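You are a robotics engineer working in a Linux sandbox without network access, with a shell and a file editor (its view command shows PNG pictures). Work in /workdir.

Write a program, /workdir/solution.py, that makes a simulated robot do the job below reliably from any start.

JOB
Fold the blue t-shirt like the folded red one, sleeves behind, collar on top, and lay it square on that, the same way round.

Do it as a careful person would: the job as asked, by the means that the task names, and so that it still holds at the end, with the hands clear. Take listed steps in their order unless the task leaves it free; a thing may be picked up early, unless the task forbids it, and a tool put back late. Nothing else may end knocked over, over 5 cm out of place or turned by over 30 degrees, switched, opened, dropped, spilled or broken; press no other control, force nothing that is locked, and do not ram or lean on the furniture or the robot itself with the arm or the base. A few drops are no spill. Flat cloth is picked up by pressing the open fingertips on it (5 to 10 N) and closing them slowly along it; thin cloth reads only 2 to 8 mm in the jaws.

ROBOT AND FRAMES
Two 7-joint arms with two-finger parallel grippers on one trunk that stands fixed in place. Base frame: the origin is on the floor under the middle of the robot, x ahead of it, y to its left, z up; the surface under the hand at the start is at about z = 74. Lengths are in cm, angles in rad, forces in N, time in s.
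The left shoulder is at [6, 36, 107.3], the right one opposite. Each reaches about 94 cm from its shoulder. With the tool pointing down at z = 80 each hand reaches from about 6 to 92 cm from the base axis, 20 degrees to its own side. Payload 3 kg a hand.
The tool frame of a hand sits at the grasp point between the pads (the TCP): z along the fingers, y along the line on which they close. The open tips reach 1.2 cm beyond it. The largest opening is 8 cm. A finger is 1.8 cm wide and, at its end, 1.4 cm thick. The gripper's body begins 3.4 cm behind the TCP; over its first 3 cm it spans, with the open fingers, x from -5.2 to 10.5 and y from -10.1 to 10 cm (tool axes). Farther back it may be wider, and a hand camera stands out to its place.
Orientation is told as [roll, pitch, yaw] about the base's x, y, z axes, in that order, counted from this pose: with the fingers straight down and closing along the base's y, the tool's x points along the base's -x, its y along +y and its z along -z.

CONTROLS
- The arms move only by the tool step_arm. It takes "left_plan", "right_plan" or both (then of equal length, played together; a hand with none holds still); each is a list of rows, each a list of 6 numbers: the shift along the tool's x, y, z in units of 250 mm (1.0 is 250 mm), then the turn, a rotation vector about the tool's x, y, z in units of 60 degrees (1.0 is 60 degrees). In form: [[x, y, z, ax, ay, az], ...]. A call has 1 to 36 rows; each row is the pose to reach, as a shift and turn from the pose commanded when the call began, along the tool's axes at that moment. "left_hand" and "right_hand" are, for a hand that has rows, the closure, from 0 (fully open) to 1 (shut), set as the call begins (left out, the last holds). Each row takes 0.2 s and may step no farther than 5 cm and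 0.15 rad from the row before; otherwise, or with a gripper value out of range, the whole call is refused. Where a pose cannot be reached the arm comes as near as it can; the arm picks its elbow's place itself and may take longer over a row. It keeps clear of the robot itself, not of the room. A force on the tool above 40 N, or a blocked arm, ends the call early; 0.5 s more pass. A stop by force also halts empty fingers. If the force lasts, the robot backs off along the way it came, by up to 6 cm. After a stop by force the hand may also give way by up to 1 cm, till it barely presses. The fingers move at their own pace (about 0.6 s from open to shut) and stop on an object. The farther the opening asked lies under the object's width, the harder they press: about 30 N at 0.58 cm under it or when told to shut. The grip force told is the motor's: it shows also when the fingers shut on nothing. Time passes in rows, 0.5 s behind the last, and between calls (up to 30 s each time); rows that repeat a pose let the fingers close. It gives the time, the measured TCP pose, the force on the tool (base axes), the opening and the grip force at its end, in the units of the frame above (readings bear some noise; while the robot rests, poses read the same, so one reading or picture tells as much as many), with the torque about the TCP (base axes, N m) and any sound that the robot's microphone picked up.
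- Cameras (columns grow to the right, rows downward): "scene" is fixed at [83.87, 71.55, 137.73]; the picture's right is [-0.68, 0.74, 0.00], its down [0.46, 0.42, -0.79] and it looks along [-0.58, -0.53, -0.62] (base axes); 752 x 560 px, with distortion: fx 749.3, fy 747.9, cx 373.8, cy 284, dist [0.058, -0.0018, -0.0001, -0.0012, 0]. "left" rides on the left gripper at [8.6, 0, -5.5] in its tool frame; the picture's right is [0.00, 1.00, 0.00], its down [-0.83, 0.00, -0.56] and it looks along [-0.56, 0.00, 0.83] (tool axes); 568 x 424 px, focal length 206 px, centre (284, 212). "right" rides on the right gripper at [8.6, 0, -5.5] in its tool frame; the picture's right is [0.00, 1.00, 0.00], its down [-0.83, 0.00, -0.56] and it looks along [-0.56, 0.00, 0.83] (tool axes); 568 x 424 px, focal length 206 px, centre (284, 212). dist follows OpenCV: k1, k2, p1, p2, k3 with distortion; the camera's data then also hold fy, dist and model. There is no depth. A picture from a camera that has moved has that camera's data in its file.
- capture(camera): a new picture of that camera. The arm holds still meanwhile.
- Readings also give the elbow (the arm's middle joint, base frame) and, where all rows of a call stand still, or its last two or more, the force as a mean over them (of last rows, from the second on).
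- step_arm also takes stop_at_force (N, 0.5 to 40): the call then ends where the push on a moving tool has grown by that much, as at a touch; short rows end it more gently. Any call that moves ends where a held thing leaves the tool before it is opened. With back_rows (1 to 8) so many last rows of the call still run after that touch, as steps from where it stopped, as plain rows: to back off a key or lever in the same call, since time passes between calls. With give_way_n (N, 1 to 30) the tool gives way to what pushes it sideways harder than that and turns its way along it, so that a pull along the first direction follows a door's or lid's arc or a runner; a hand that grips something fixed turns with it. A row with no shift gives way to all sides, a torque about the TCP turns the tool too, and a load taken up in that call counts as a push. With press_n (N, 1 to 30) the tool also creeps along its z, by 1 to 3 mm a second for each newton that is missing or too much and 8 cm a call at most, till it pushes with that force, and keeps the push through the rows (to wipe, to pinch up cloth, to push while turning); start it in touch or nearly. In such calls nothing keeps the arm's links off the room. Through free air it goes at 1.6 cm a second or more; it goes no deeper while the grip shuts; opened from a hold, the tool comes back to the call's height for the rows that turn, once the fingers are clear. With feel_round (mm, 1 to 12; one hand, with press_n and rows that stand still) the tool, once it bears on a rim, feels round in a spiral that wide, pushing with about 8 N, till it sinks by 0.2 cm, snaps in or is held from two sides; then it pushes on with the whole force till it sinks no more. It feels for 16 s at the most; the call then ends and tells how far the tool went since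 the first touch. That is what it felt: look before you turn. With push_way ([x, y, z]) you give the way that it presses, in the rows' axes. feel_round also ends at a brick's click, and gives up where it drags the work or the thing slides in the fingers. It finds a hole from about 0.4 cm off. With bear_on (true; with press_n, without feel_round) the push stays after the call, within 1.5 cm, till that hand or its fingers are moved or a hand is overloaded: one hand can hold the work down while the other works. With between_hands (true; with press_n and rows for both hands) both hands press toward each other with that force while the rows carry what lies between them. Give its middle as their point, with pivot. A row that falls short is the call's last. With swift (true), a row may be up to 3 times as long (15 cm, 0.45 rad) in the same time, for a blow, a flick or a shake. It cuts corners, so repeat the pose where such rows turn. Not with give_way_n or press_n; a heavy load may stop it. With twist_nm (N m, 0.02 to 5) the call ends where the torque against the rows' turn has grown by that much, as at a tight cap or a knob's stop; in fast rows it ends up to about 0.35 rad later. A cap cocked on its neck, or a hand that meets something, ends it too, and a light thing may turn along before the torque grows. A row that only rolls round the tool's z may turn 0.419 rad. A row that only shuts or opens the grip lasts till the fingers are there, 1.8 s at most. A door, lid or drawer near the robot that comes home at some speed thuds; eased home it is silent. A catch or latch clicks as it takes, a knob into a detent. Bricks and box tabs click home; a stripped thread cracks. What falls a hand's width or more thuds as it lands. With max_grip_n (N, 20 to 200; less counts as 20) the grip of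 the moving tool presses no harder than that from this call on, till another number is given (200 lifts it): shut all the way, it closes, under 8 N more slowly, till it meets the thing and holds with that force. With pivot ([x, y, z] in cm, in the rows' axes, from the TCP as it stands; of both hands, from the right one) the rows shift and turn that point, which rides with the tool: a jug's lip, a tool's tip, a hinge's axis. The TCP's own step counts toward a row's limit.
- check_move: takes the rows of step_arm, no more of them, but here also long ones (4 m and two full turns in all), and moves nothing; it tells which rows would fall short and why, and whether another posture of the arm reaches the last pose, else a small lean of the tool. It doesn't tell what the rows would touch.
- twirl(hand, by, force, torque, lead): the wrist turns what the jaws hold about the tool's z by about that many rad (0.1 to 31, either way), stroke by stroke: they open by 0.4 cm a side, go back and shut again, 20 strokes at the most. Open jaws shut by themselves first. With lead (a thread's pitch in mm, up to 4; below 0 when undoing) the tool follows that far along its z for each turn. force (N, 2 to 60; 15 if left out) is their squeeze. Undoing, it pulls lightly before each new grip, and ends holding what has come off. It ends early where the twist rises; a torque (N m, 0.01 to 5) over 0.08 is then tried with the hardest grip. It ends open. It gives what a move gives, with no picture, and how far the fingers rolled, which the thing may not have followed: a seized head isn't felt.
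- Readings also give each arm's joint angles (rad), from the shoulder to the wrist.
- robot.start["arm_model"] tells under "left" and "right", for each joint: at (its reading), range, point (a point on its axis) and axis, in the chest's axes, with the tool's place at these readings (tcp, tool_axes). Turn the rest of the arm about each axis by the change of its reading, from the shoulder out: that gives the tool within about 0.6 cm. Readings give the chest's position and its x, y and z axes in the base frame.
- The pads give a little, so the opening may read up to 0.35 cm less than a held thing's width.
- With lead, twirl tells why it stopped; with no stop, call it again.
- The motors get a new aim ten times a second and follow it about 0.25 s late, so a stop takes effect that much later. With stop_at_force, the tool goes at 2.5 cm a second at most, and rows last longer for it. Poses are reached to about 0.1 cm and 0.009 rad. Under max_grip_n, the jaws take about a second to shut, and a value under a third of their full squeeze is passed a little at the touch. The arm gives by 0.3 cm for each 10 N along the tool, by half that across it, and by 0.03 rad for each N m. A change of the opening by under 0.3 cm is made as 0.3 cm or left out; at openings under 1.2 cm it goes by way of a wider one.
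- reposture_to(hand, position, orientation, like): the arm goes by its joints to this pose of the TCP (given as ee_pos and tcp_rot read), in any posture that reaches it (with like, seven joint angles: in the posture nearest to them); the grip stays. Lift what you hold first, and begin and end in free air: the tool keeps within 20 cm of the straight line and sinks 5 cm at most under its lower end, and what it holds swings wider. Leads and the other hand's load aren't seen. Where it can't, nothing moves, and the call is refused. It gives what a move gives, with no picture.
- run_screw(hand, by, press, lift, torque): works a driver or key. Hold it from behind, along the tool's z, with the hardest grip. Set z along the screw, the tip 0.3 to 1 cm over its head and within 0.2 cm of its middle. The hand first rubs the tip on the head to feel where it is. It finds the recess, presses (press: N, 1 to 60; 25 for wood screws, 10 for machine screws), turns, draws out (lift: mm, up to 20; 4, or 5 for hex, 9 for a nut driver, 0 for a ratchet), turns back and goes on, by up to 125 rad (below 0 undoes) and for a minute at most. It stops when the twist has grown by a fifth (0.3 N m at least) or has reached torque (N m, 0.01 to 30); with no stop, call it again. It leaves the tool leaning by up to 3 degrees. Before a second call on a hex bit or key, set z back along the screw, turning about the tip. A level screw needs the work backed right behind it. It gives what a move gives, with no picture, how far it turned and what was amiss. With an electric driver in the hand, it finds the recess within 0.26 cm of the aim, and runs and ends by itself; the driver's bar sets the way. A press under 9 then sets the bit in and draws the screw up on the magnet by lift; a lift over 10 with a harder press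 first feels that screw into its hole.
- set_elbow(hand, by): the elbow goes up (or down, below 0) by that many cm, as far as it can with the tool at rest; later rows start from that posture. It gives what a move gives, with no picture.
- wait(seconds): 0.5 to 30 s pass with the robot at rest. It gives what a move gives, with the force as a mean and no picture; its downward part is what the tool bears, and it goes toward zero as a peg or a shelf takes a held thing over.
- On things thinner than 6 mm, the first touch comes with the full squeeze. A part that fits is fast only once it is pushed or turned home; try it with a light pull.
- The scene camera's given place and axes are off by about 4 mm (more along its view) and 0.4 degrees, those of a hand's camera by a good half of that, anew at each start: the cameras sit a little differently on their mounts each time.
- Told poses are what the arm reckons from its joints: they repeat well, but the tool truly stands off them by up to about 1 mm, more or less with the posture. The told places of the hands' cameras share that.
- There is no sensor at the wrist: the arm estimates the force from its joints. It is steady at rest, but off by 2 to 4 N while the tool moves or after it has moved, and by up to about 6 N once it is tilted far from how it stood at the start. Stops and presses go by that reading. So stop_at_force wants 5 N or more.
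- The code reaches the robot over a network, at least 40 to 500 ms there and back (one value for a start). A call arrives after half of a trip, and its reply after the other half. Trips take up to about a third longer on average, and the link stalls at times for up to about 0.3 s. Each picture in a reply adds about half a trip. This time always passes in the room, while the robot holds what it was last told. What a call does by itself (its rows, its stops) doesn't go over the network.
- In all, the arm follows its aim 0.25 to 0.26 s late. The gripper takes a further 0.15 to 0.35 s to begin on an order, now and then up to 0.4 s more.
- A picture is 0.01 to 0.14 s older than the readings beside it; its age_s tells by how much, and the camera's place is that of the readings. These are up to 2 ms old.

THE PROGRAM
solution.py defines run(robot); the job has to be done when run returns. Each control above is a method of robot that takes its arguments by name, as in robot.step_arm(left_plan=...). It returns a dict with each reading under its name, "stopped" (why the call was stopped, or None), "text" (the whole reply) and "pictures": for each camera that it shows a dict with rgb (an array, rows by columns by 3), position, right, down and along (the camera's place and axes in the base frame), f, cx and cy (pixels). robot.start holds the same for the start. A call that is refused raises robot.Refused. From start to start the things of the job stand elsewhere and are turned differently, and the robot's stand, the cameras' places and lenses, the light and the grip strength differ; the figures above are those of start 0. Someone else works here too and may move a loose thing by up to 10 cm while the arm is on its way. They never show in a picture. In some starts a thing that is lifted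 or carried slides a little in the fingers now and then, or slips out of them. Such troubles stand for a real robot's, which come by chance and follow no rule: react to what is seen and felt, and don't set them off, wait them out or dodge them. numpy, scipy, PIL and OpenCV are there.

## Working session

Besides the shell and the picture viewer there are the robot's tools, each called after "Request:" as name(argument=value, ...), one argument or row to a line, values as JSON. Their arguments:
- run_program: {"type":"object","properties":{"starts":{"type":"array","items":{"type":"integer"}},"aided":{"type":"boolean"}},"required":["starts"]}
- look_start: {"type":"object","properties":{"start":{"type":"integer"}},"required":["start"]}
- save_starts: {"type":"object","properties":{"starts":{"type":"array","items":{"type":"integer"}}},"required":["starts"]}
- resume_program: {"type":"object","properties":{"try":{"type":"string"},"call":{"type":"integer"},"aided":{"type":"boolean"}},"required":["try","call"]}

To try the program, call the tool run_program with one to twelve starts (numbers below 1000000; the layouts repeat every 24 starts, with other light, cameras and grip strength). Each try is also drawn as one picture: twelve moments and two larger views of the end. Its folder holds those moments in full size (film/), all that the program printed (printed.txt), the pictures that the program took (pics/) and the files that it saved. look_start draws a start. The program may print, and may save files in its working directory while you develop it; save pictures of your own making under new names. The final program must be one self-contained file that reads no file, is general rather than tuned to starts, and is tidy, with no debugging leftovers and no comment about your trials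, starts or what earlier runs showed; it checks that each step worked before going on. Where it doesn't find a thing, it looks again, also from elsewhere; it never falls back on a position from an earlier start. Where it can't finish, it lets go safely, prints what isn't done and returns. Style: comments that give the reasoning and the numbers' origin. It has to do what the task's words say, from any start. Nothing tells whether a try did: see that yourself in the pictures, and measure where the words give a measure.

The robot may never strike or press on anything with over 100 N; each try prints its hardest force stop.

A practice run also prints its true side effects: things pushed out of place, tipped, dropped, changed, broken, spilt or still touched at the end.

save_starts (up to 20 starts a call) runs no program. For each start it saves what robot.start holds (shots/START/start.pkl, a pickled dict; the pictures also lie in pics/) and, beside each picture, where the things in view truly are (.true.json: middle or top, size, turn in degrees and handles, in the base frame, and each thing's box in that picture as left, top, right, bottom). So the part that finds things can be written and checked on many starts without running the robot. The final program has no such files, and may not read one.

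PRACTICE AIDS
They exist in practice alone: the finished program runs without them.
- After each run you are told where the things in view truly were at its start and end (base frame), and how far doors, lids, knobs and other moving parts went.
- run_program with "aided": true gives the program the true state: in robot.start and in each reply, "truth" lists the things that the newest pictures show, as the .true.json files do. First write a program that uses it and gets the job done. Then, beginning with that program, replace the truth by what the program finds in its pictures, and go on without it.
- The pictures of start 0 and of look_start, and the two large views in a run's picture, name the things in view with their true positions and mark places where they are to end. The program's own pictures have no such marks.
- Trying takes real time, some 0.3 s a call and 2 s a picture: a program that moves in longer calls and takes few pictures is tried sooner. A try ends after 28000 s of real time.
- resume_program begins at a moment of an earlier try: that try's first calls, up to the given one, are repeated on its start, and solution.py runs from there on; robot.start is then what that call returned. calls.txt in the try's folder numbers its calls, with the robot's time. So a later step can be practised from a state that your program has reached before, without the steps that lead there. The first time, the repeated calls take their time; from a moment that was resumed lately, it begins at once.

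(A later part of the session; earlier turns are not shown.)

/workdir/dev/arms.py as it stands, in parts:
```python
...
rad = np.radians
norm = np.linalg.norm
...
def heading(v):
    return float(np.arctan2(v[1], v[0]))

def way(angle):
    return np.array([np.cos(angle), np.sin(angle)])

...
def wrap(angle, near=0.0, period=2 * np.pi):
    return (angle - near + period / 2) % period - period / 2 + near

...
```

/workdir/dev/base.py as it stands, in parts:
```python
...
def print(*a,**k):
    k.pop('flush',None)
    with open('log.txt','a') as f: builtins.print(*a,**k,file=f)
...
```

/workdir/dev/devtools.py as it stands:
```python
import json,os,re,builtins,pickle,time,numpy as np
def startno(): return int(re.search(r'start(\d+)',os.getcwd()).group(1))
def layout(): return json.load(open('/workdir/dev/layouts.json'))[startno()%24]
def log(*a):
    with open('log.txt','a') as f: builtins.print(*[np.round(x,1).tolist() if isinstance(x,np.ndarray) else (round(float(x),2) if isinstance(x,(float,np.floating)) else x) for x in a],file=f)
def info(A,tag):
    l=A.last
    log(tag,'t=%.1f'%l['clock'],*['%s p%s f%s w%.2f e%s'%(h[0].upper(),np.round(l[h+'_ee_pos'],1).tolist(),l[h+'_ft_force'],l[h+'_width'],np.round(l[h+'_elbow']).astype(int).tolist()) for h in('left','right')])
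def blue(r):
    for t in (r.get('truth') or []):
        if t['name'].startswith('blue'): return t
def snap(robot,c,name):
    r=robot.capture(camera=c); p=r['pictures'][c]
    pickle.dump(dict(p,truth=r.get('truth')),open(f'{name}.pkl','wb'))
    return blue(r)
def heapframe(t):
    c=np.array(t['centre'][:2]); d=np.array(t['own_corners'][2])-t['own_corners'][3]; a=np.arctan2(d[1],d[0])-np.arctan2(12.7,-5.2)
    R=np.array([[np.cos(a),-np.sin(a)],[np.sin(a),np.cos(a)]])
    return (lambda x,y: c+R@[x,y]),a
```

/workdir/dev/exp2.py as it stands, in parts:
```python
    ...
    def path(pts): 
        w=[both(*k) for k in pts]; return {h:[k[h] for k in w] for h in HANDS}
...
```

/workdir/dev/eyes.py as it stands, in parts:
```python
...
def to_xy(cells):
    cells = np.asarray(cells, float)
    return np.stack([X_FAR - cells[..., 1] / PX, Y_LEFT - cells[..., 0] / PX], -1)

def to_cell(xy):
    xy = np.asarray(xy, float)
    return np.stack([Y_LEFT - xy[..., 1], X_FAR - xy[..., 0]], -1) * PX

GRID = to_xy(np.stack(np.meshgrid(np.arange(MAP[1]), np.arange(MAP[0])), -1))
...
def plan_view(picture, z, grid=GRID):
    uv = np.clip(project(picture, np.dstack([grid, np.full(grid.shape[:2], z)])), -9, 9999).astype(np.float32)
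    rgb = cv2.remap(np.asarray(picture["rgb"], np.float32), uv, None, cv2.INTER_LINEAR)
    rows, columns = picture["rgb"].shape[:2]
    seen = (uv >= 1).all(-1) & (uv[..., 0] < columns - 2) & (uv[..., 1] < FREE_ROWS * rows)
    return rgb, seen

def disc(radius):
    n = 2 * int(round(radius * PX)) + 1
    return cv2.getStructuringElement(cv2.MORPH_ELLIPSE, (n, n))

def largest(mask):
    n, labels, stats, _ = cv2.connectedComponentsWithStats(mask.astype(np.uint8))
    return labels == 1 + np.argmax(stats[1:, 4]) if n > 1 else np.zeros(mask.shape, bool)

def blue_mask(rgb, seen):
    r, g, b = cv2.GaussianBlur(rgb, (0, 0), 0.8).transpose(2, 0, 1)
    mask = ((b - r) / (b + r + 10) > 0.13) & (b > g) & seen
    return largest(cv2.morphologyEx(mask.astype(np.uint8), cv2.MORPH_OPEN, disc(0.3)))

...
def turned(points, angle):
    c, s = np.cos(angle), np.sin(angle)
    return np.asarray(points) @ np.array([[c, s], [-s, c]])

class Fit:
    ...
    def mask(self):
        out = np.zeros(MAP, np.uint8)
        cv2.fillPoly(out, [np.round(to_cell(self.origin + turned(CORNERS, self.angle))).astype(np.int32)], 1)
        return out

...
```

View /tmp/b.png

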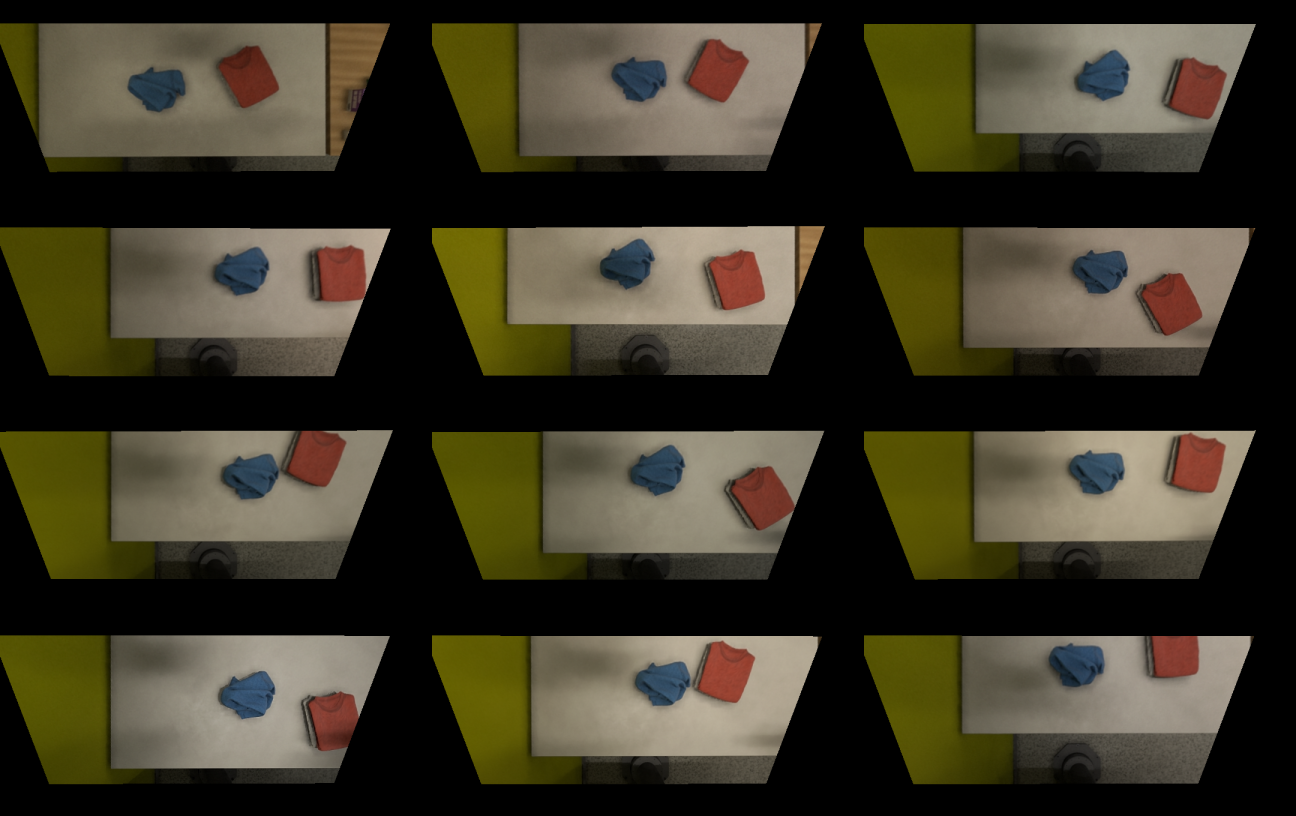

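View /tmp/a.png

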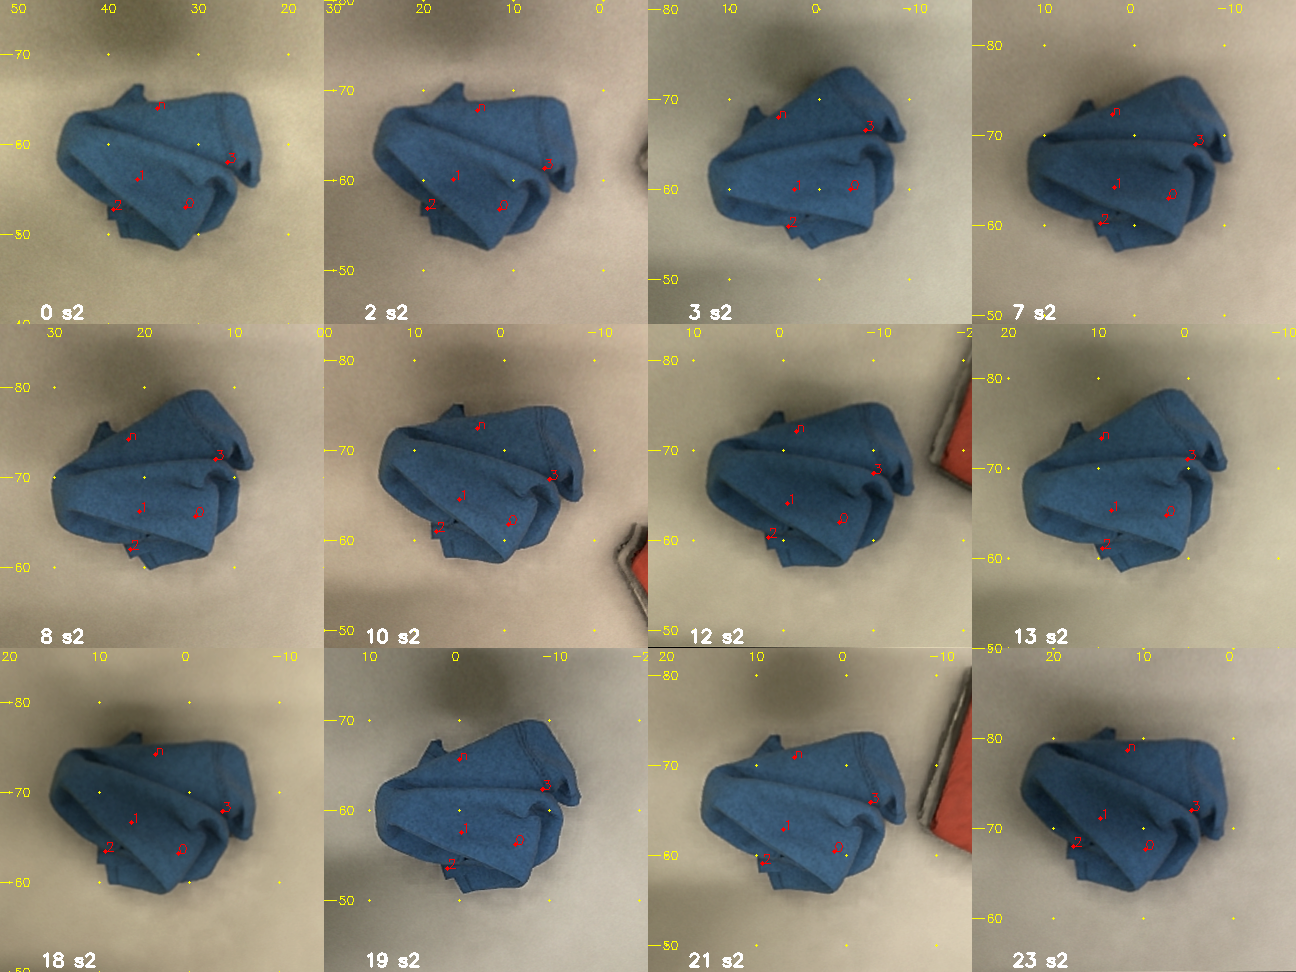

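```bash
cd /workdir; cat > /tmp/v.py <<'E'
import sys,pickle,glob,re,json; sys.path.insert(0,'dev')
from eyes import *
from devtools import heapframe
L=json.load(open('dev/layouts.json'))
def red_mask(rgb,seen):
    r,g,b=cv2.GaussianBlur(rgb,(0,0),.8).transpose(2,0,1)
    return largest(cv2.morphologyEx(((r>1.75*g+5)&(r>1.75*b+5)&seen).astype(np.uint8),cv2.MORPH_OPEN,disc(.5)))
def table(rgb,seen):
    X,Y=GRID[:,0,0],GRID[0,:,1]
    level=np.log(cv2.GaussianBlur(rgb,(0,0),1).sum(2)+10); level[~seen]=np.nan
    step=(level[:-4]-level[4:])[:,abs(Y-15)<20]
    rows=np.isfinite(step).mean(1)>.9
    score=np.where(rows,np.median(np.nan_to_num(step),1),0); edge=X[2:-2][score.argmax()]
    band=cv2.GaussianBlur(rgb,(0,0),1)[(X>edge+8)&(X<edge+35)]; ok=seen[(X>edge+8)&(X<edge+35)]
    c=np.log(band+5); st=norm(c[:,:-6]-c[:,6:],axis=2)*(ok[:,:-6]&ok[:,6:])
    sc=np.percentile(st,35,axis=0)*(Y[3:-3]>25); return edge,score.max(),np.sort(score)[-12],Y[3:-3][sc.argmax()],sc.max()
def pile(mask):
    P=GRID[mask]; c,(w,h),a=cv2.minAreaRect(P.astype(np.float32)); a=rad(a)+(np.pi/2 if h>w else 0); c=np.array(c)
    s=(P-c)@way(a)
    if s.mean()>0: a+=np.pi
    return c,wrap(a),max(w,h),min(w,h),s.mean()
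def lobes(mask,r):
    rest=mask&(cv2.dilate(cv2.morphologyEx(mask.astype(np.uint8),cv2.MORPH_OPEN,disc(r)),disc(.3))==0)
    n,lab,st,ce=cv2.connectedComponentsWithStats(rest.astype(np.uint8))
    o=np.argsort(-st[1:,4])[:3]+1
    return [(st[k,4]/16,to_xy(ce[k])) for k in o]
for d in sorted(glob.glob('runs/028_*'),key=lambda d:int(d.split('start')[1])):
    n=int(d.split('start')[1]); l=L[n]
    p=pickle.load(open(d+'/s1.pkl','rb')); t=table(*plan_view(p,74))
    p=pickle.load(open(d+'/s3.pkl','rb')); c,a,w,h,s=pile(red_mask(*plan_view(p,77.6)))
    print(n,'edge %.1f (%.2f %.2f) wall %.1f (%.2f)'%(t[0]-l['edge'],t[1],t[2],t[3]-l['wall'],t[4]),'pile',turned(c-l['pile'][:2],-a).round(1),round(np.degrees(a)-l['yaw'],1),round(w,1),round(h,1),round(s,2))
    p=pickle.load(open(d+'/s2.pkl','rb')); m=blue_mask(*plan_view(p,75.5)); H,ha=heapframe([t for t in p['truth'] if t['name'].startswith('blue')][0])
    for r in (2.5,3.5): print('     ',r,[(round(A,1),turned(c-H(0,0),-ha).round(1).tolist()) for A,c in lobes(m,r)])
E
python3 /tmp/v.py
```

```text
0 edge -0.2 (1.39 0.02) wall 0.0 (2.34) pile [-0.9 -0.1] 0.3 21.0 17.5 -0.12
      2.5 [(np.float64(1.9), [-1.5, -9.6]), (np.float64(1.7), [7.9, 3.6]), (np.float64(0.3), [-7.8, 4.7])]
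      3.5 [(np.float64(3.1), [-1.1, -9.6]), (np.float64(2.1), [7.8, 3.7]), (np.float64(0.7), [7.3, -8.3])]
2 edge 0.0 (1.37 0.04) wall 0.0 (2.31) pile [-0.1 -0.2] 1.2 20.9 17.3 0.12
      2.5 [(np.float64(2.1), [-1.3, -9.4]), (np.float64(1.8), [8.2, 3.6]), (np.float64(0.4), [-7.5, 4.8])]
      3.5 [(np.float64(2.8), [-1.1, -9.4]), (np.float64(2.4), [8.1, 3.6]), (np.float64(0.9), [-8.7, -1.4])]
3 edge -0.5 (0.68 0.17) wall -0.2 (2.23) pile [-0.5  0. ] 0.6 21.3 17.7 0.13
      2.5 [(np.float64(1.7), [7.7, 3.3]), (np.float64(1.5), [-2.0, -10.0]), (np.float64(0.2), [-9.3, -1.9])]
      3.5 [(np.float64(2.0), [-1.8, -10.0]), (np.float64(1.6), [7.8, 3.3]), (np.float64(0.7), [7.0, -8.8])]
7 edge -0.8 (0.62 0.14) wall 0.2 (2.23) pile [0.  0.2] 1.0 21.2 17.7 -0.15
      2.5 [(np.float64(1.0), [-2.1, -9.8]), (np.float64(0.8), [7.8, 3.3]), (np.float64(0.3), [-8.2, 4.9])]
      3.5 [(np.float64(1.4), [-1.9, -9.8]), (np.float64(0.9), [7.8, 3.4]), (np.float64(0.5), [7.2, -8.4])]
8 edge 0.0 (0.56 0.12) wall 0.0 (2.39) pile [-0.5 -0. ] 0.9 21.1 17.6 -0.12
      2.5 [(np.float64(1.5), [-1.4, -10.1]), (np.float64(1.3), [8.3, 3.1]), (np.float64(0.3), [-7.7, 4.5])]
      3.5 [(np.float64(1.8), [-1.4, -10.1]), (np.float64(1.7), [8.2, 3.2]), (np.float64(0.6), [-7.6, 4.4])]
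10 edge 0.2 (0.92 0.17) wall 0.0 (2.42) pile [-0.5  0.4] -0.4 21.1 17.8 -0.07
      2.5 [(np.float64(1.4), [-1.4, -9.9]), (np.float64(1.1), [8.3, 3.3]), (np.float64(0.4), [-7.6, 4.6])]
      3.5 [(np.float64(2.5), [-1.1, -9.8]), (np.float64(1.2), [8.3, 3.3]), (np.float64(0.8), [5.7, 10.2])]
12 edge -0.5 (0.74 0.16) wall 0.0 (2.30) pile [-0.6 -0.3] 1.2 21.2 17.6 0.14
      2.5 [(np.float64(0.9), [-2.1, -10.3]), (np.float64(0.6), [8.2, 2.9]), (np.float64(0.2), [-8.0, 4.6])]
      3.5 [(np.float64(1.5), [-1.8, -10.4]), (np.float64(0.8), [8.1, 2.9]), (np.float64(0.7), [0.4, 11.3])]
13 edge -0.2 (0.98 0.22) wall 0.0 (2.41) pile [-0.5  0.1] 1.0 21.0 17.3 -0.15
      2.5 [(np.float64(1.3), [8.2, 3.2]), (np.float64(1.0), [-1.9, -10.1]), (np.float64(0.2), [-7.9, 4.7])]
      3.5 [(np.float64(1.5), [-1.6, -10.2]), (np.float64(1.3), [8.2, 3.2]), (np.float64(0.7), [-7.8, 4.6])]
18 edge -0.5 (0.74 0.18) wall 0.5 (2.27) pile [-0.2  0.1] 0.9 21.0 17.3 0.18
      2.5 [(np.float64(1.2), [-1.9, -9.6]), (np.float64(0.8), [7.8, 3.6]), (np.float64(0.6), [5.5, 10.5])]
      3.5 [(np.float64(1.6), [-1.8, -9.5]), (np.float64(0.8), [7.8, 3.6]), (np.float64(0.6), [5.5, 10.5])]
19 edge -0.2 (1.73 0.03) wall 0.0 (2.47) pile [-0.5 -0.2] 1.2 21.0 17.3 -0.14
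      2.5 [(np.float64(1.6), [-1.8, -9.9]), (np.float64(1.6), [8.4, 3.2]), (np.float64(0.3), [-7.9, 4.6])]
      3.5 [(np.float64(2.4), [-1.5, -9.9]), (np.float64(1.8), [8.3, 3.3]), (np.float64(0.5), [-7.8, 4.6])]
21 edge 0.0 (0.92 0.19) wall 0.0 (2.54) pile [-0.5 -0.1] 1.6 21.2 17.6 0.17
      2.5 [(np.float64(1.4), [8.3, 3.1]), (np.float64(1.4), [-1.6, -9.9]), (np.float64(0.2), [-7.6, 4.7])]
      3.5 [(np.float64(2.4), [-1.3, -9.9]), (np.float64(2.0), [8.1, 3.3]), (np.float64(0.7), [7.6, -8.3])]
23 edge -0.5 (0.53 0.14) wall 0.5 (2.20) pile [-0.5  0.1] 0.2 20.7 17.3 -0.12
      2.5 [(np.float64(1.0), [-2.2, -9.9]), (np.float64(0.8), [8.0, 3.3]), (np.float64(0.3), [-8.2, 5.0])]
      3.5 [(np.float64(1.4), [-2.1, -9.8]), (np.float64(1.1), [7.9, 3.4]), (np.float64(0.6), [5.6, 10.4])]
```

```bash
cd /workdir; cat >> /tmp/v.py <<'E'
ims=[]
for n in (0,7,19):
    p=pickle.load(open(f'runs/028_start{n}/s3.pkl','rb')); print([t for t in p['truth'] if 'folded' in t['name']])
    rgb,seen=plan_view(p,77.6); m=red_mask(rgb,seen); c=to_cell(L[n]['pile'][:2]).astype(int)
    im=cv2.resize(np.clip(rgb*1.3,0,255).astype(np.uint8)[c[1]-64:c[1]+64,c[0]-64:c[0]+64],None,fx=3.5,fy=3.5,interpolation=cv2.INTER_CUBIC)
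    mm=cv2.resize(m[c[1]-64:c[1]+64,c[0]-64:c[0]+64].astype(np.uint8),None,fx=3.5,fy=3.5,interpolation=0)
    cv2.drawContours(im,cv2.findContours(mm,0,1)[0],-1,(0,255,0),1); ims.append(im)
for n in (0,7,12):
    p=pickle.load(open(f'runs/028_start{n}/s2.pkl','rb'))
    rgb,seen=plan_view(p,75.5); m=blue_mask(rgb,seen); c=to_cell(L[n]['blue'][:2]).astype(int)
    im=cv2.resize(np.clip(rgb*1.3,0,255).astype(np.uint8)[c[1]-64:c[1]+64,c[0]-64:c[0]+64],None,fx=3.5,fy=3.5,interpolation=cv2.INTER_CUBIC)
    mm=cv2.resize(m[c[1]-64:c[1]+64,c[0]-64:c[0]+64].astype(np.uint8),None,fx=3.5,fy=3.5,interpolation=0)
    cv2.drawContours(im,cv2.findContours(mm,0,1)[0],-1,(0,255,0),1); ims.append(im)
cv2.imwrite('/tmp/a.png',np.vstack([np.hstack(ims[:3]),np.hstack(ims[3:])])[...,::-1])
E
python3 /tmp/v.py | tail -3
```

```text
[{'name': 'folded red t-shirt', 'centre': [63.0, -2.3, 77.1], 'size': [18.9, 22.9, 2.1], 'yaw': -63.0, 'tilt': 0, 'foot_top_z': [76.1, 78.2]}, {'name': 'folded cream t-shirt', 'centre': [63.7, -1.9, 75.0], 'size': [18.9, 22.9, 2.1], 'yaw': -65.0, 'tilt': 0, 'foot_top_z': [73.8, 76.2]}]
[{'name': 'folded red t-shirt', 'centre': [65.9, -38.1, 77.1], 'size': [18.9, 22.9, 2.1], 'yaw': -88.0, 'tilt': 0, 'foot_top_z': [76.1, 78.2]}, {'name': 'folded cream t-shirt', 'centre': [66.9, -37.6, 75.0], 'size': [18.9, 22.9, 2.1], 'yaw': -90.0, 'tilt': 0, 'foot_top_z': [73.8, 76.2]}]
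[{'name': 'folded red t-shirt', 'centre': [49.9, -36.1, 77.1], 'size': [18.9, 22.9, 2.1], 'yaw': -79.0, 'tilt': 0, 'foot_top_z': [76.1, 78.2]}, {'name': 'folded cream t-shirt', 'centre': [51.0, -34.9, 75.0], 'size': [18.9, 22.9, 2.1], 'yaw': -82.0, 'tilt': 0, 'foot_top_z': [73.8, 76.2]}]
```

View /tmp/a.png

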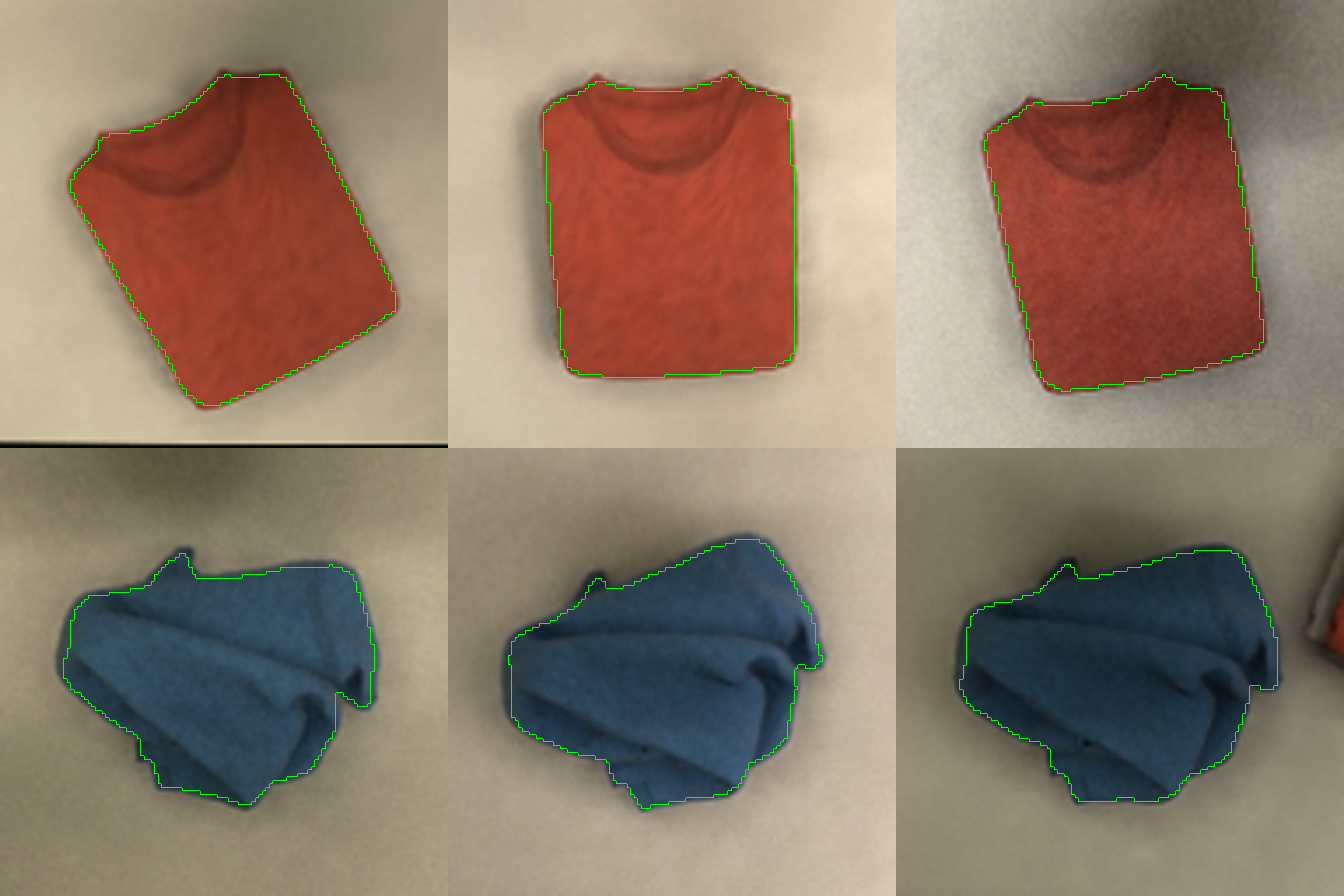

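```bash
cd /workdir; cat > /tmp/v2.py <<'E'
exec(open('/tmp/v.py').read().split("for d in sorted")[0])
def lobe(mask,r):
    core=cv2.morphologyEx(mask.astype(np.uint8),cv2.MORPH_OPEN,disc(r)); c=GRID[mask].mean(0)
    off=cv2.distanceTransform(1-core,cv2.DIST_L2,5)/PX
    n,lab=cv2.connectedComponents((mask&(off>.3)).astype(np.uint8))
    out=[]
    for k in range(1,n):
        P=GRID[lab==k]; out.append((len(P)/16*norm(P.mean(0)-c)**2/100,GRID[(lab==k)&(off<.75)].mean(0),P.mean(0)))
    return sorted(out,key=lambda o:-o[0])[:3],c
for d in sorted(glob.glob('runs/028_*'),key=lambda d:int(d.split('start')[1])):
    n=int(d.split('start')[1]); l=L[n]
    p=pickle.load(open(d+'/s2.pkl','rb')); m=blue_mask(*plan_view(p,75.5)); H,ha=heapframe([t for t in p['truth'] if t['name'].startswith('blue')][0])
    for r in (3.5,4.5):
        o,c=lobe(m,r); print(n,r,[(round(float(A),1),turned(q-H(0,0),-ha).round(1).tolist()) for A,q,_ in o],round(np.degrees(heading(o[0][1]-c)-ha)),m.sum()/16)
E
python3 /tmp/v2.py
```

```text
0 3.5 [(3.1, [-0.6, -9.5]), (1.5, [7.4, 3.9]), (0.8, [7.3, -8.3])] -95 275.875
0 4.5 [(4.3, [-0.0, -9.5]), (1.9, [6.9, -8.3]), (1.6, [4.8, 10.4])] -91 275.875
2 3.5 [(2.7, [-0.6, -9.4]), (1.6, [7.7, 3.9]), (0.8, [-8.6, -1.4])] -96 276.375
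2 4.5 [(3.6, [-0.2, -9.3]), (2.2, [7.1, -8.0]), (1.7, [7.6, 3.9])] -94 276.375
3 3.5 [(2.0, [-1.5, -9.8]), (1.2, [7.5, 3.5]), (0.9, [7.0, -8.7])] -99 284.5625
3 4.5 [(2.7, [-1.1, -9.9]), (1.4, [7.4, 3.6]), (1.1, [7.1, -8.4])] -96 284.5625
7 3.5 [(1.4, [-1.7, -9.8]), (0.6, [7.2, -8.4]), (0.6, [7.7, 3.5])] -101 285.25
7 4.5 [(2.0, [-1.2, -9.9]), (1.5, [5.5, 9.9]), (1.0, [7.2, -8.3])] -98 285.25
8 3.5 [(1.8, [-1.1, -9.9]), (1.2, [7.9, 3.4]), (0.6, [0.5, 11.4])] -100 282.8125
8 4.5 [(2.3, [-0.8, -10.0]), (1.6, [5.6, 9.8]), (1.3, [7.8, 3.6])] -98 282.8125
10 3.5 [(2.5, [-0.7, -9.8]), (1.0, [5.7, 10.2]), (0.9, [7.7, -8.3])] -98 279.5625
10 4.5 [(3.7, [-0.2, -9.7]), (2.0, [7.4, -8.4]), (1.6, [5.7, 10.1])] -95 279.5625
12 3.5 [(1.6, [-1.7, -10.3]), (0.9, [0.4, 11.3]), (0.5, [8.0, 2.9])] -101 290.625
12 4.5 [(2.5, [-1.1, -10.4]), (2.0, [5.7, 9.6]), (1.8, [7.2, -8.7])] -98 290.625
13 3.5 [(1.6, [-1.4, -10.1]), (0.9, [8.0, 3.4]), (0.8, [7.6, -8.8])] -101 292.9375
13 4.5 [(2.2, [-1.1, -10.1]), (1.2, [0.4, 11.4]), (1.1, [7.9, 3.5])] -99 292.9375
18 3.5 [(1.7, [-1.6, -9.5]), (0.8, [5.5, 10.5]), (0.5, [7.5, 3.6])] -100 279.5
18 4.5 [(2.7, [-1.0, -9.4]), (1.5, [7.0, -8.1]), (1.3, [5.4, 10.4])] -97 279.5
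19 3.5 [(2.5, [-1.2, -9.8]), (1.3, [8.0, 3.4]), (0.4, [-7.8, 4.6])] -99 292.5
19 4.5 [(3.1, [-0.8, -9.9]), (1.9, [7.1, -8.7]), (1.4, [7.9, 3.6])] -97 292.5
21 3.5 [(2.5, [-1.0, -9.8]), (1.4, [7.8, 3.6]), (0.8, [7.6, -8.3])] -99 282.5625
21 4.5 [(2.8, [-0.8, -9.7]), (1.8, [7.3, -8.5]), (1.6, [5.5, 10.0])] -98 282.5625
23 3.5 [(1.5, [-2.0, -9.7]), (0.8, [5.6, 10.4]), (0.8, [7.7, 3.5])] -103 291.0625
23 4.5 [(2.3, [-1.6, -9.7]), (1.8, [5.3, 10.4]), (1.5, [7.1, -8.4])] -100 291.0625
```

```bash
cd /workdir; ls; ls dev; cat dev/arms.py dev/eyes.py
```

```text
dev
pics
runs
shots
solution.py
start0
__pycache__
arms.py
base.py
devtools.py
exp.py
exp10.py
exp11.py
exp2.py
exp3.py
exp4.py
exp5.py
exp6.py
exp7.py
exp8.py
exp9.py
eyes.py
fake.py
layouts.json
sheet.py
side.py
tfit.py
vis.py
wsheet.py
import numpy as np, cv2
from scipy.spatial.transform import Rotation
HANDS = ("left", "right")
SIDE = {"left": 1.0, "right": -1.0}
OTHER = {"left": "right", "right": "left"}
SHOULDER = {"left": np.array([6.0, 36.0, 107.3]), "right": np.array([6.0, -36.0, 107.3])}
TABLE = 74.0
DOWN = np.diag([-1.0, 1.0, -1.0])
CAMERA = np.array([8.6, 0.0, -5.5])
BODY = np.array([[x, y, -3.4] for x, y in ((3, 10.1), (3, -10.1), (-3, 10.1), (-3, -10.1),
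                                           (10.5, 2), (10.5, -2), (-5.2, 3), (-5.2, -3))])
rad = np.radians
norm = np.linalg.norm

def unit(v):
    v = np.asarray(v, float)
    return v / max(norm(v), 1e-9)

def heading(v):
    return float(np.arctan2(v[1], v[0]))

def way(angle):
    return np.array([np.cos(angle), np.sin(angle)])

def across(v):
    return np.array([-v[1], v[0]])

def wrap(angle, near=0.0, period=2 * np.pi):
    return (angle - near + period / 2) % period - period / 2 + near

def pose(xy, z, yaw, lean=(0.0, 0.0)):
    return np.array([xy[0], xy[1], z, yaw, lean[0], lean[1]], float)

def axes(p):
    return (Rotation.from_rotvec([p[5], -p[4], 0]) * Rotation.from_rotvec([0, 0, p[3]])).as_matrix() @ DOWN

def outward(hand, xy):
    return unit(np.asarray(xy[:2]) - SHOULDER[hand][:2])

def stretch(hand, p):
    z = axes(p)[:, 2]
    flange = p[:3] - 20.7 * z - SHOULDER[hand]
    along = flange @ z
    return np.hypot(norm(flange - along * z) - 8.8, along)

def reaches(hand, p, limit=70.3):
    return stretch(hand, p) < limit

def within_reach(hand, p):
    q = p.copy()
    while not reaches(hand, q) and norm(q[4:]) < rad(72):
        q[4:] += rad(1) * outward(hand, p)
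    while stretch(hand, q) < 23.5 and norm(q[4:]) < rad(72):
        q[4:] -= rad(1) * outward(hand, p)
    return q

def elbow_up(hand, p):
    z = axes(p)[:, 2]
    flange = p[:3] - 20.7 * z - SHOULDER[hand]
    wrist = flange - 8.8 * unit(flange - (flange @ z) * z)
    upper, fore, d = 32.66, 39.28, np.clip(norm(wrist), 22.0, 71.0)
    bend = np.pi + 0.467 - np.arccos((upper ** 2 + fore ** 2 - d ** 2) / (2 * upper * fore))
    dip = np.arccos(wrist[2] / norm(wrist)) - np.arccos((upper ** 2 + d ** 2 - fore ** 2) / (2 * upper * d)) - 0.255
    az = heading(wrist)
    return [-SIDE[hand] * az, dip, 0.0, bend, 0.0, np.pi - dip - bend - p[4:] @ way(az), SIDE[hand] * (p[3] - az)]

def lowest(p):
    return p[2] + (BODY @ axes(p).T)[:, 2].min()

class Stopped(Exception):
    pass

class Arms:
    def __init__(self, robot):
        self.robot, self.last = robot, robot.start
        if "left_ee_pos" not in self.last: self.last = robot.wait(seconds=.5)
        self.at = {h: pose((0, 0), 0, 0) for h in HANDS}
        self.read_poses(HANDS)

    def read_poses(self, hands):
        for h in hands:
            R = Rotation.from_euler("xyz", self.last[h + "_tcp_rot"]).as_matrix()
            f = -R[:, 2]
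            lean = np.arccos(np.clip(-f[2], -1, 1)) * unit(f[:2])
            flat = Rotation.from_rotvec([lean[1], -lean[0], 0]).as_matrix().T @ R
            self.at[h] = np.array([*self.last[h + "_ee_pos"], wrap(heading(flat[:, 0]), self.at[h][3]), *lean])

    def width(self, hand):
        return self.last[hand + "_width"]

    def go(self, speed=22.0, opening=None, rest=0, **named):
        ways = {h: np.atleast_2d(named.pop(h)) for h in HANDS if h in named}
        swift = speed > 24.0
        step, turn = speed * 0.2, (0.36 if swift else 0.14)
        rows = {h: [self.at[h]] for h in ways}
        for k in range(max(len(w) for w in ways.values())):
            ends = {h: (rows[h][-1], within_reach(h, w[min(k, len(w) - 1)])) for h, w in ways.items()}
            n = max(max(norm(b[:3] - a[:3]) / step, 1.03 * norm(b[3:] - a[3:]) / turn) for a, b in ends.values())
            n = max(1, int(np.ceil(n - 1e-6)))
            while True:
                leg = {h: [a] + [within_reach(h, a + (b - a) * i / n) for i in range(1, n + 1)] for h, (a, b) in ends.items()}
                for l in leg.values():
                    l[:] = [l[0] + (l[-1] - l[0]) * i / n for i in range(n + 1)] if n > 24 else l
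                if all(Rotation.from_matrix(axes(p).T @ axes(q)).magnitude() < turn + 0.005
                       for l in leg.values() for p, q in zip(l, l[1:])):
                    break
                n += 1
            for h in ways:
                rows[h] += leg[h][1:]
        rows = {h: r[1:] + [r[-1]] * rest for h, r in rows.items()}
        if swift:
            named["swift"] = True
        for h, w in (opening or {}).items():
            named[h + "_hand"] = 1.0 - w / 8.0
        for i in range(0, len(next(iter(rows.values()))), 36):
            plans = {}
            for h, r in rows.items():
                R = axes(self.at[h])
                plans[h + "_plan"] = [[*map(float, R.T @ (p[:3] - self.at[h][:3]) / 25.0),
                                       *map(float, Rotation.from_matrix(R.T @ axes(p)).as_rotvec() / rad(60))]
                                      for p in r[i:i + 36]]
            self.last = self.robot.step_arm(**plans, **named)
            for h, r in rows.items():
                self.at[h] = r[i:i + 36][-1].copy()
            miss = max(norm(self.at[h][:3] - self.last[h + "_ee_pos"]) for h in rows)
            why = self.last["stopped"]
            if why or miss > 1.0 or "press_n" in named:
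                want = {h: self.at[h].round(1) for h in rows}
                self.read_poses(rows)
                if why and "as was asked" in why:
                    return True
                if why or ("press_n" not in named and miss > 2.0):
                    raise Stopped((why or "the arm fell short") + str(want) )
        return False

    def fly(self, hand, p):
        p = within_reach(hand, p)
        try:
            self.last = self.robot.reposture_to(
                hand=hand, position=p[:3].tolist(), like=[float(q) for q in elbow_up(hand, p)],
                orientation=Rotation.from_matrix(axes(p) @ DOWN).as_euler("xyz").tolist())
        except self.robot.Refused:
            print("refused", hand, p.round(1))
            return self.go(**{hand: p})
        self.at[hand] = p
        if self.last["stopped"] or norm(p[:3] - self.last[hand + "_ee_pos"]) > 1.0:
            self.read_poses([hand])
            raise Stopped(str(self.last["stopped"]) + " fly " + str(p.round(1)))

    def moved(self, hand, dx=0.0, dy=0.0, dz=0.0):
        return self.at[hand] + [dx, dy, dz, 0, 0, 0]
from arms import *
PX = 4.0
X_FAR, Y_LEFT, MAP = 120.0, 100.0, (440, 720)
FREE_ROWS = 0.62

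def to_xy(cells):
    cells = np.asarray(cells, float)
    return np.stack([X_FAR - cells[..., 1] / PX, Y_LEFT - cells[..., 0] / PX], -1)

def to_cell(xy):
    xy = np.asarray(xy, float)
    return np.stack([Y_LEFT - xy[..., 1], X_FAR - xy[..., 0]], -1) * PX

GRID = to_xy(np.stack(np.meshgrid(np.arange(MAP[1]), np.arange(MAP[0])), -1))

def project(picture, points):
    d = np.asarray(points, float) - picture["position"]
    depth = np.maximum(d @ picture["along"], 1e-3)
    x, y = d @ picture["right"] / depth, d @ picture["down"] / depth
    if "dist" in picture:
        k1, k2, p1, p2, k3 = picture["dist"]
        r2 = np.minimum(x * x + y * y, 4.0)
        g = 1 + k1 * r2 + k2 * r2 ** 2 + k3 * r2 ** 3
        x, y = x * g + 2 * p1 * x * y + p2 * (r2 + 2 * x * x), y * g + p1 * (r2 + 2 * y * y) + 2 * p2 * x * y
    return np.stack([picture["f"] * x + picture["cx"], picture.get("fy", picture["f"]) * y + picture["cy"]], -1)

def plan_view(picture, z, grid=GRID):
    uv = np.clip(project(picture, np.dstack([grid, np.full(grid.shape[:2], z)])), -9, 9999).astype(np.float32)
    rgb = cv2.remap(np.asarray(picture["rgb"], np.float32), uv, None, cv2.INTER_LINEAR)
    rows, columns = picture["rgb"].shape[:2]
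    seen = (uv >= 1).all(-1) & (uv[..., 0] < columns - 2) & (uv[..., 1] < FREE_ROWS * rows)
    return rgb, seen

def disc(radius):
    n = 2 * int(round(radius * PX)) + 1
    return cv2.getStructuringElement(cv2.MORPH_ELLIPSE, (n, n))

def largest(mask):
    n, labels, stats, _ = cv2.connectedComponentsWithStats(mask.astype(np.uint8))
    return labels == 1 + np.argmax(stats[1:, 4]) if n > 1 else np.zeros(mask.shape, bool)

def blue_mask(rgb, seen):
    r, g, b = cv2.GaussianBlur(rgb, (0, 0), 0.8).transpose(2, 0, 1)
    mask = ((b - r) / (b + r + 10) > 0.13) & (b > g) & seen
    return largest(cv2.morphologyEx(mask.astype(np.uint8), cv2.MORPH_OPEN, disc(0.3)))

def resample(corners, step):
    ring = np.vstack([corners, corners[:1]])
    run = np.r_[0, np.cumsum(norm(np.diff(ring, axis=0), axis=1))]
    at = np.arange(step / 2, run[-1], step)
    return np.stack([np.interp(at, run, ring[:, k]) for k in (0, 1)], -1), np.searchsorted(run, at) - 1

def normals(ring, span):
    t = np.roll(ring, -span, 0) - np.roll(ring, span, 0)
    turning = np.sign(cv2.contourArea(ring.astype(np.float32), True))
    return turning * np.stack([t[:, 1], -t[:, 0]], -1) / np.maximum(norm(t, axis=1), 1e-9)[:, None]

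def outline(mask):
    rings, _ = cv2.findContours(mask.astype(np.uint8), cv2.RETR_EXTERNAL, cv2.CHAIN_APPROX_NONE)
    ring = resample(to_xy(max(rings, key=len)[:, 0]), 0.5)[0]
    return ring, normals(ring, 3)

HALF = [("collar", 0.0, 1.4), ("collar", 4.8, 0.0), ("shoulder", 6.0, 1.0), ("shoulder", 13.0, 4.3), ("sleeve", 23.8, 10.7),
        ("sleeve", 19.2, 18.4), ("side", 15.6, 17.5), ("hem", 15.5, 42.5), ("hem", 0.0, 42.5)]
CORNERS = np.array([(-s, v) for _, v, s in HALF] + [(-s, -v) for _, v, s in HALF[-2:0:-1]])
EDGES = [(name, 1) for name, _, _ in HALF[:-1]] + [(name, -1) for name, _, _ in HALF[-2::-1]]
PATTERN, PATTERN_EDGE = resample(CORNERS, 1.0)
PATTERN_NORMALS = normals(PATTERN, 1)

def turned(points, angle):
    c, s = np.cos(angle), np.sin(angle)
    return np.asarray(points) @ np.array([[c, s], [-s, c]])

class Fit:
    def __init__(self, ring, facing, origin, angle):
        for gate in (3.0, 2.0, 1.5, 1.0, 1.0, 0.8, 0.8):
            p, n = origin + turned(PATTERN, angle), turned(PATTERN_NORMALS, angle)
            gap = norm(p[:, None] - ring, axis=2) + 9 * (n @ facing.T < 0.87)
            self.hit = gap.min(1) < gate
            q, p, n = ring[gap.argmin(1)][self.hit], p[self.hit], n[self.hit]
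            if len(p) < 8:
                break
            lever = p - p.mean(0)
            A = np.c_[n, (lever[:, 0] * n[:, 1] - lever[:, 1] * n[:, 0]) / 15]
            step = np.linalg.solve(A.T @ A + np.eye(3) * 0.3, A.T @ ((q - p) * n).sum(1))
            origin, angle = p.mean(0) + step[:2] + turned(origin - p.mean(0), step[2] / 15), angle + step[2] / 15
        self.origin, self.angle = origin, wrap(angle)
        self.up, self.left = way(angle), across(way(angle))

    def at(self, s, v):
        return self.origin - s * self.up + v * self.left

    def own(self, xy):
        d = np.asarray(xy) - self.origin
        return np.stack([-d @ self.up, d @ self.left], -1)

    def shows(self, name, *sides):
        return self.hit[[EDGES[e][0] == name and EDGES[e][1] in (sides or (1, -1)) for e in PATTERN_EDGE]].mean()

    def mask(self):
        out = np.zeros(MAP, np.uint8)
        cv2.fillPoly(out, [np.round(to_cell(self.origin + turned(CORNERS, self.angle))).astype(np.int32)], 1)
        return out

def fit_pattern(mask):
    ring, facing = outline(mask)
    guesses = []
    for angle in rad(np.arange(0, 360, 6)):
        i, j = np.nonzero(turned(PATTERN_NORMALS, angle) @ facing.T > 0.97)
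        middles = ring[j] - turned(PATTERN[i] - PATTERN.mean(0), angle)
        votes, xs, ys = np.histogram2d(*middles.T, bins=[c + np.arange(-40, 41) for c in ring.mean(0)])
        votes = cv2.GaussianBlur(votes, (0, 0), 1.0)
        a, b = np.unravel_index(votes.argmax(), votes.shape)
        guesses.append((votes.max(), np.array([xs[a], ys[b]]) + 0.5 - turned(PATTERN.mean(0), angle), angle))
    fits = [Fit(ring, facing, origin, angle) for _, origin, angle in sorted(guesses, key=lambda g: -g[0])[:16]]
    for fit in fits:
        fit.stray = (mask & (cv2.dilate(fit.mask(), disc(1.0)) == 0)).sum() / PX ** 2
    return max(fits, key=lambda fit: fit.hit.sum() - 0.1 * fit.stray)
```

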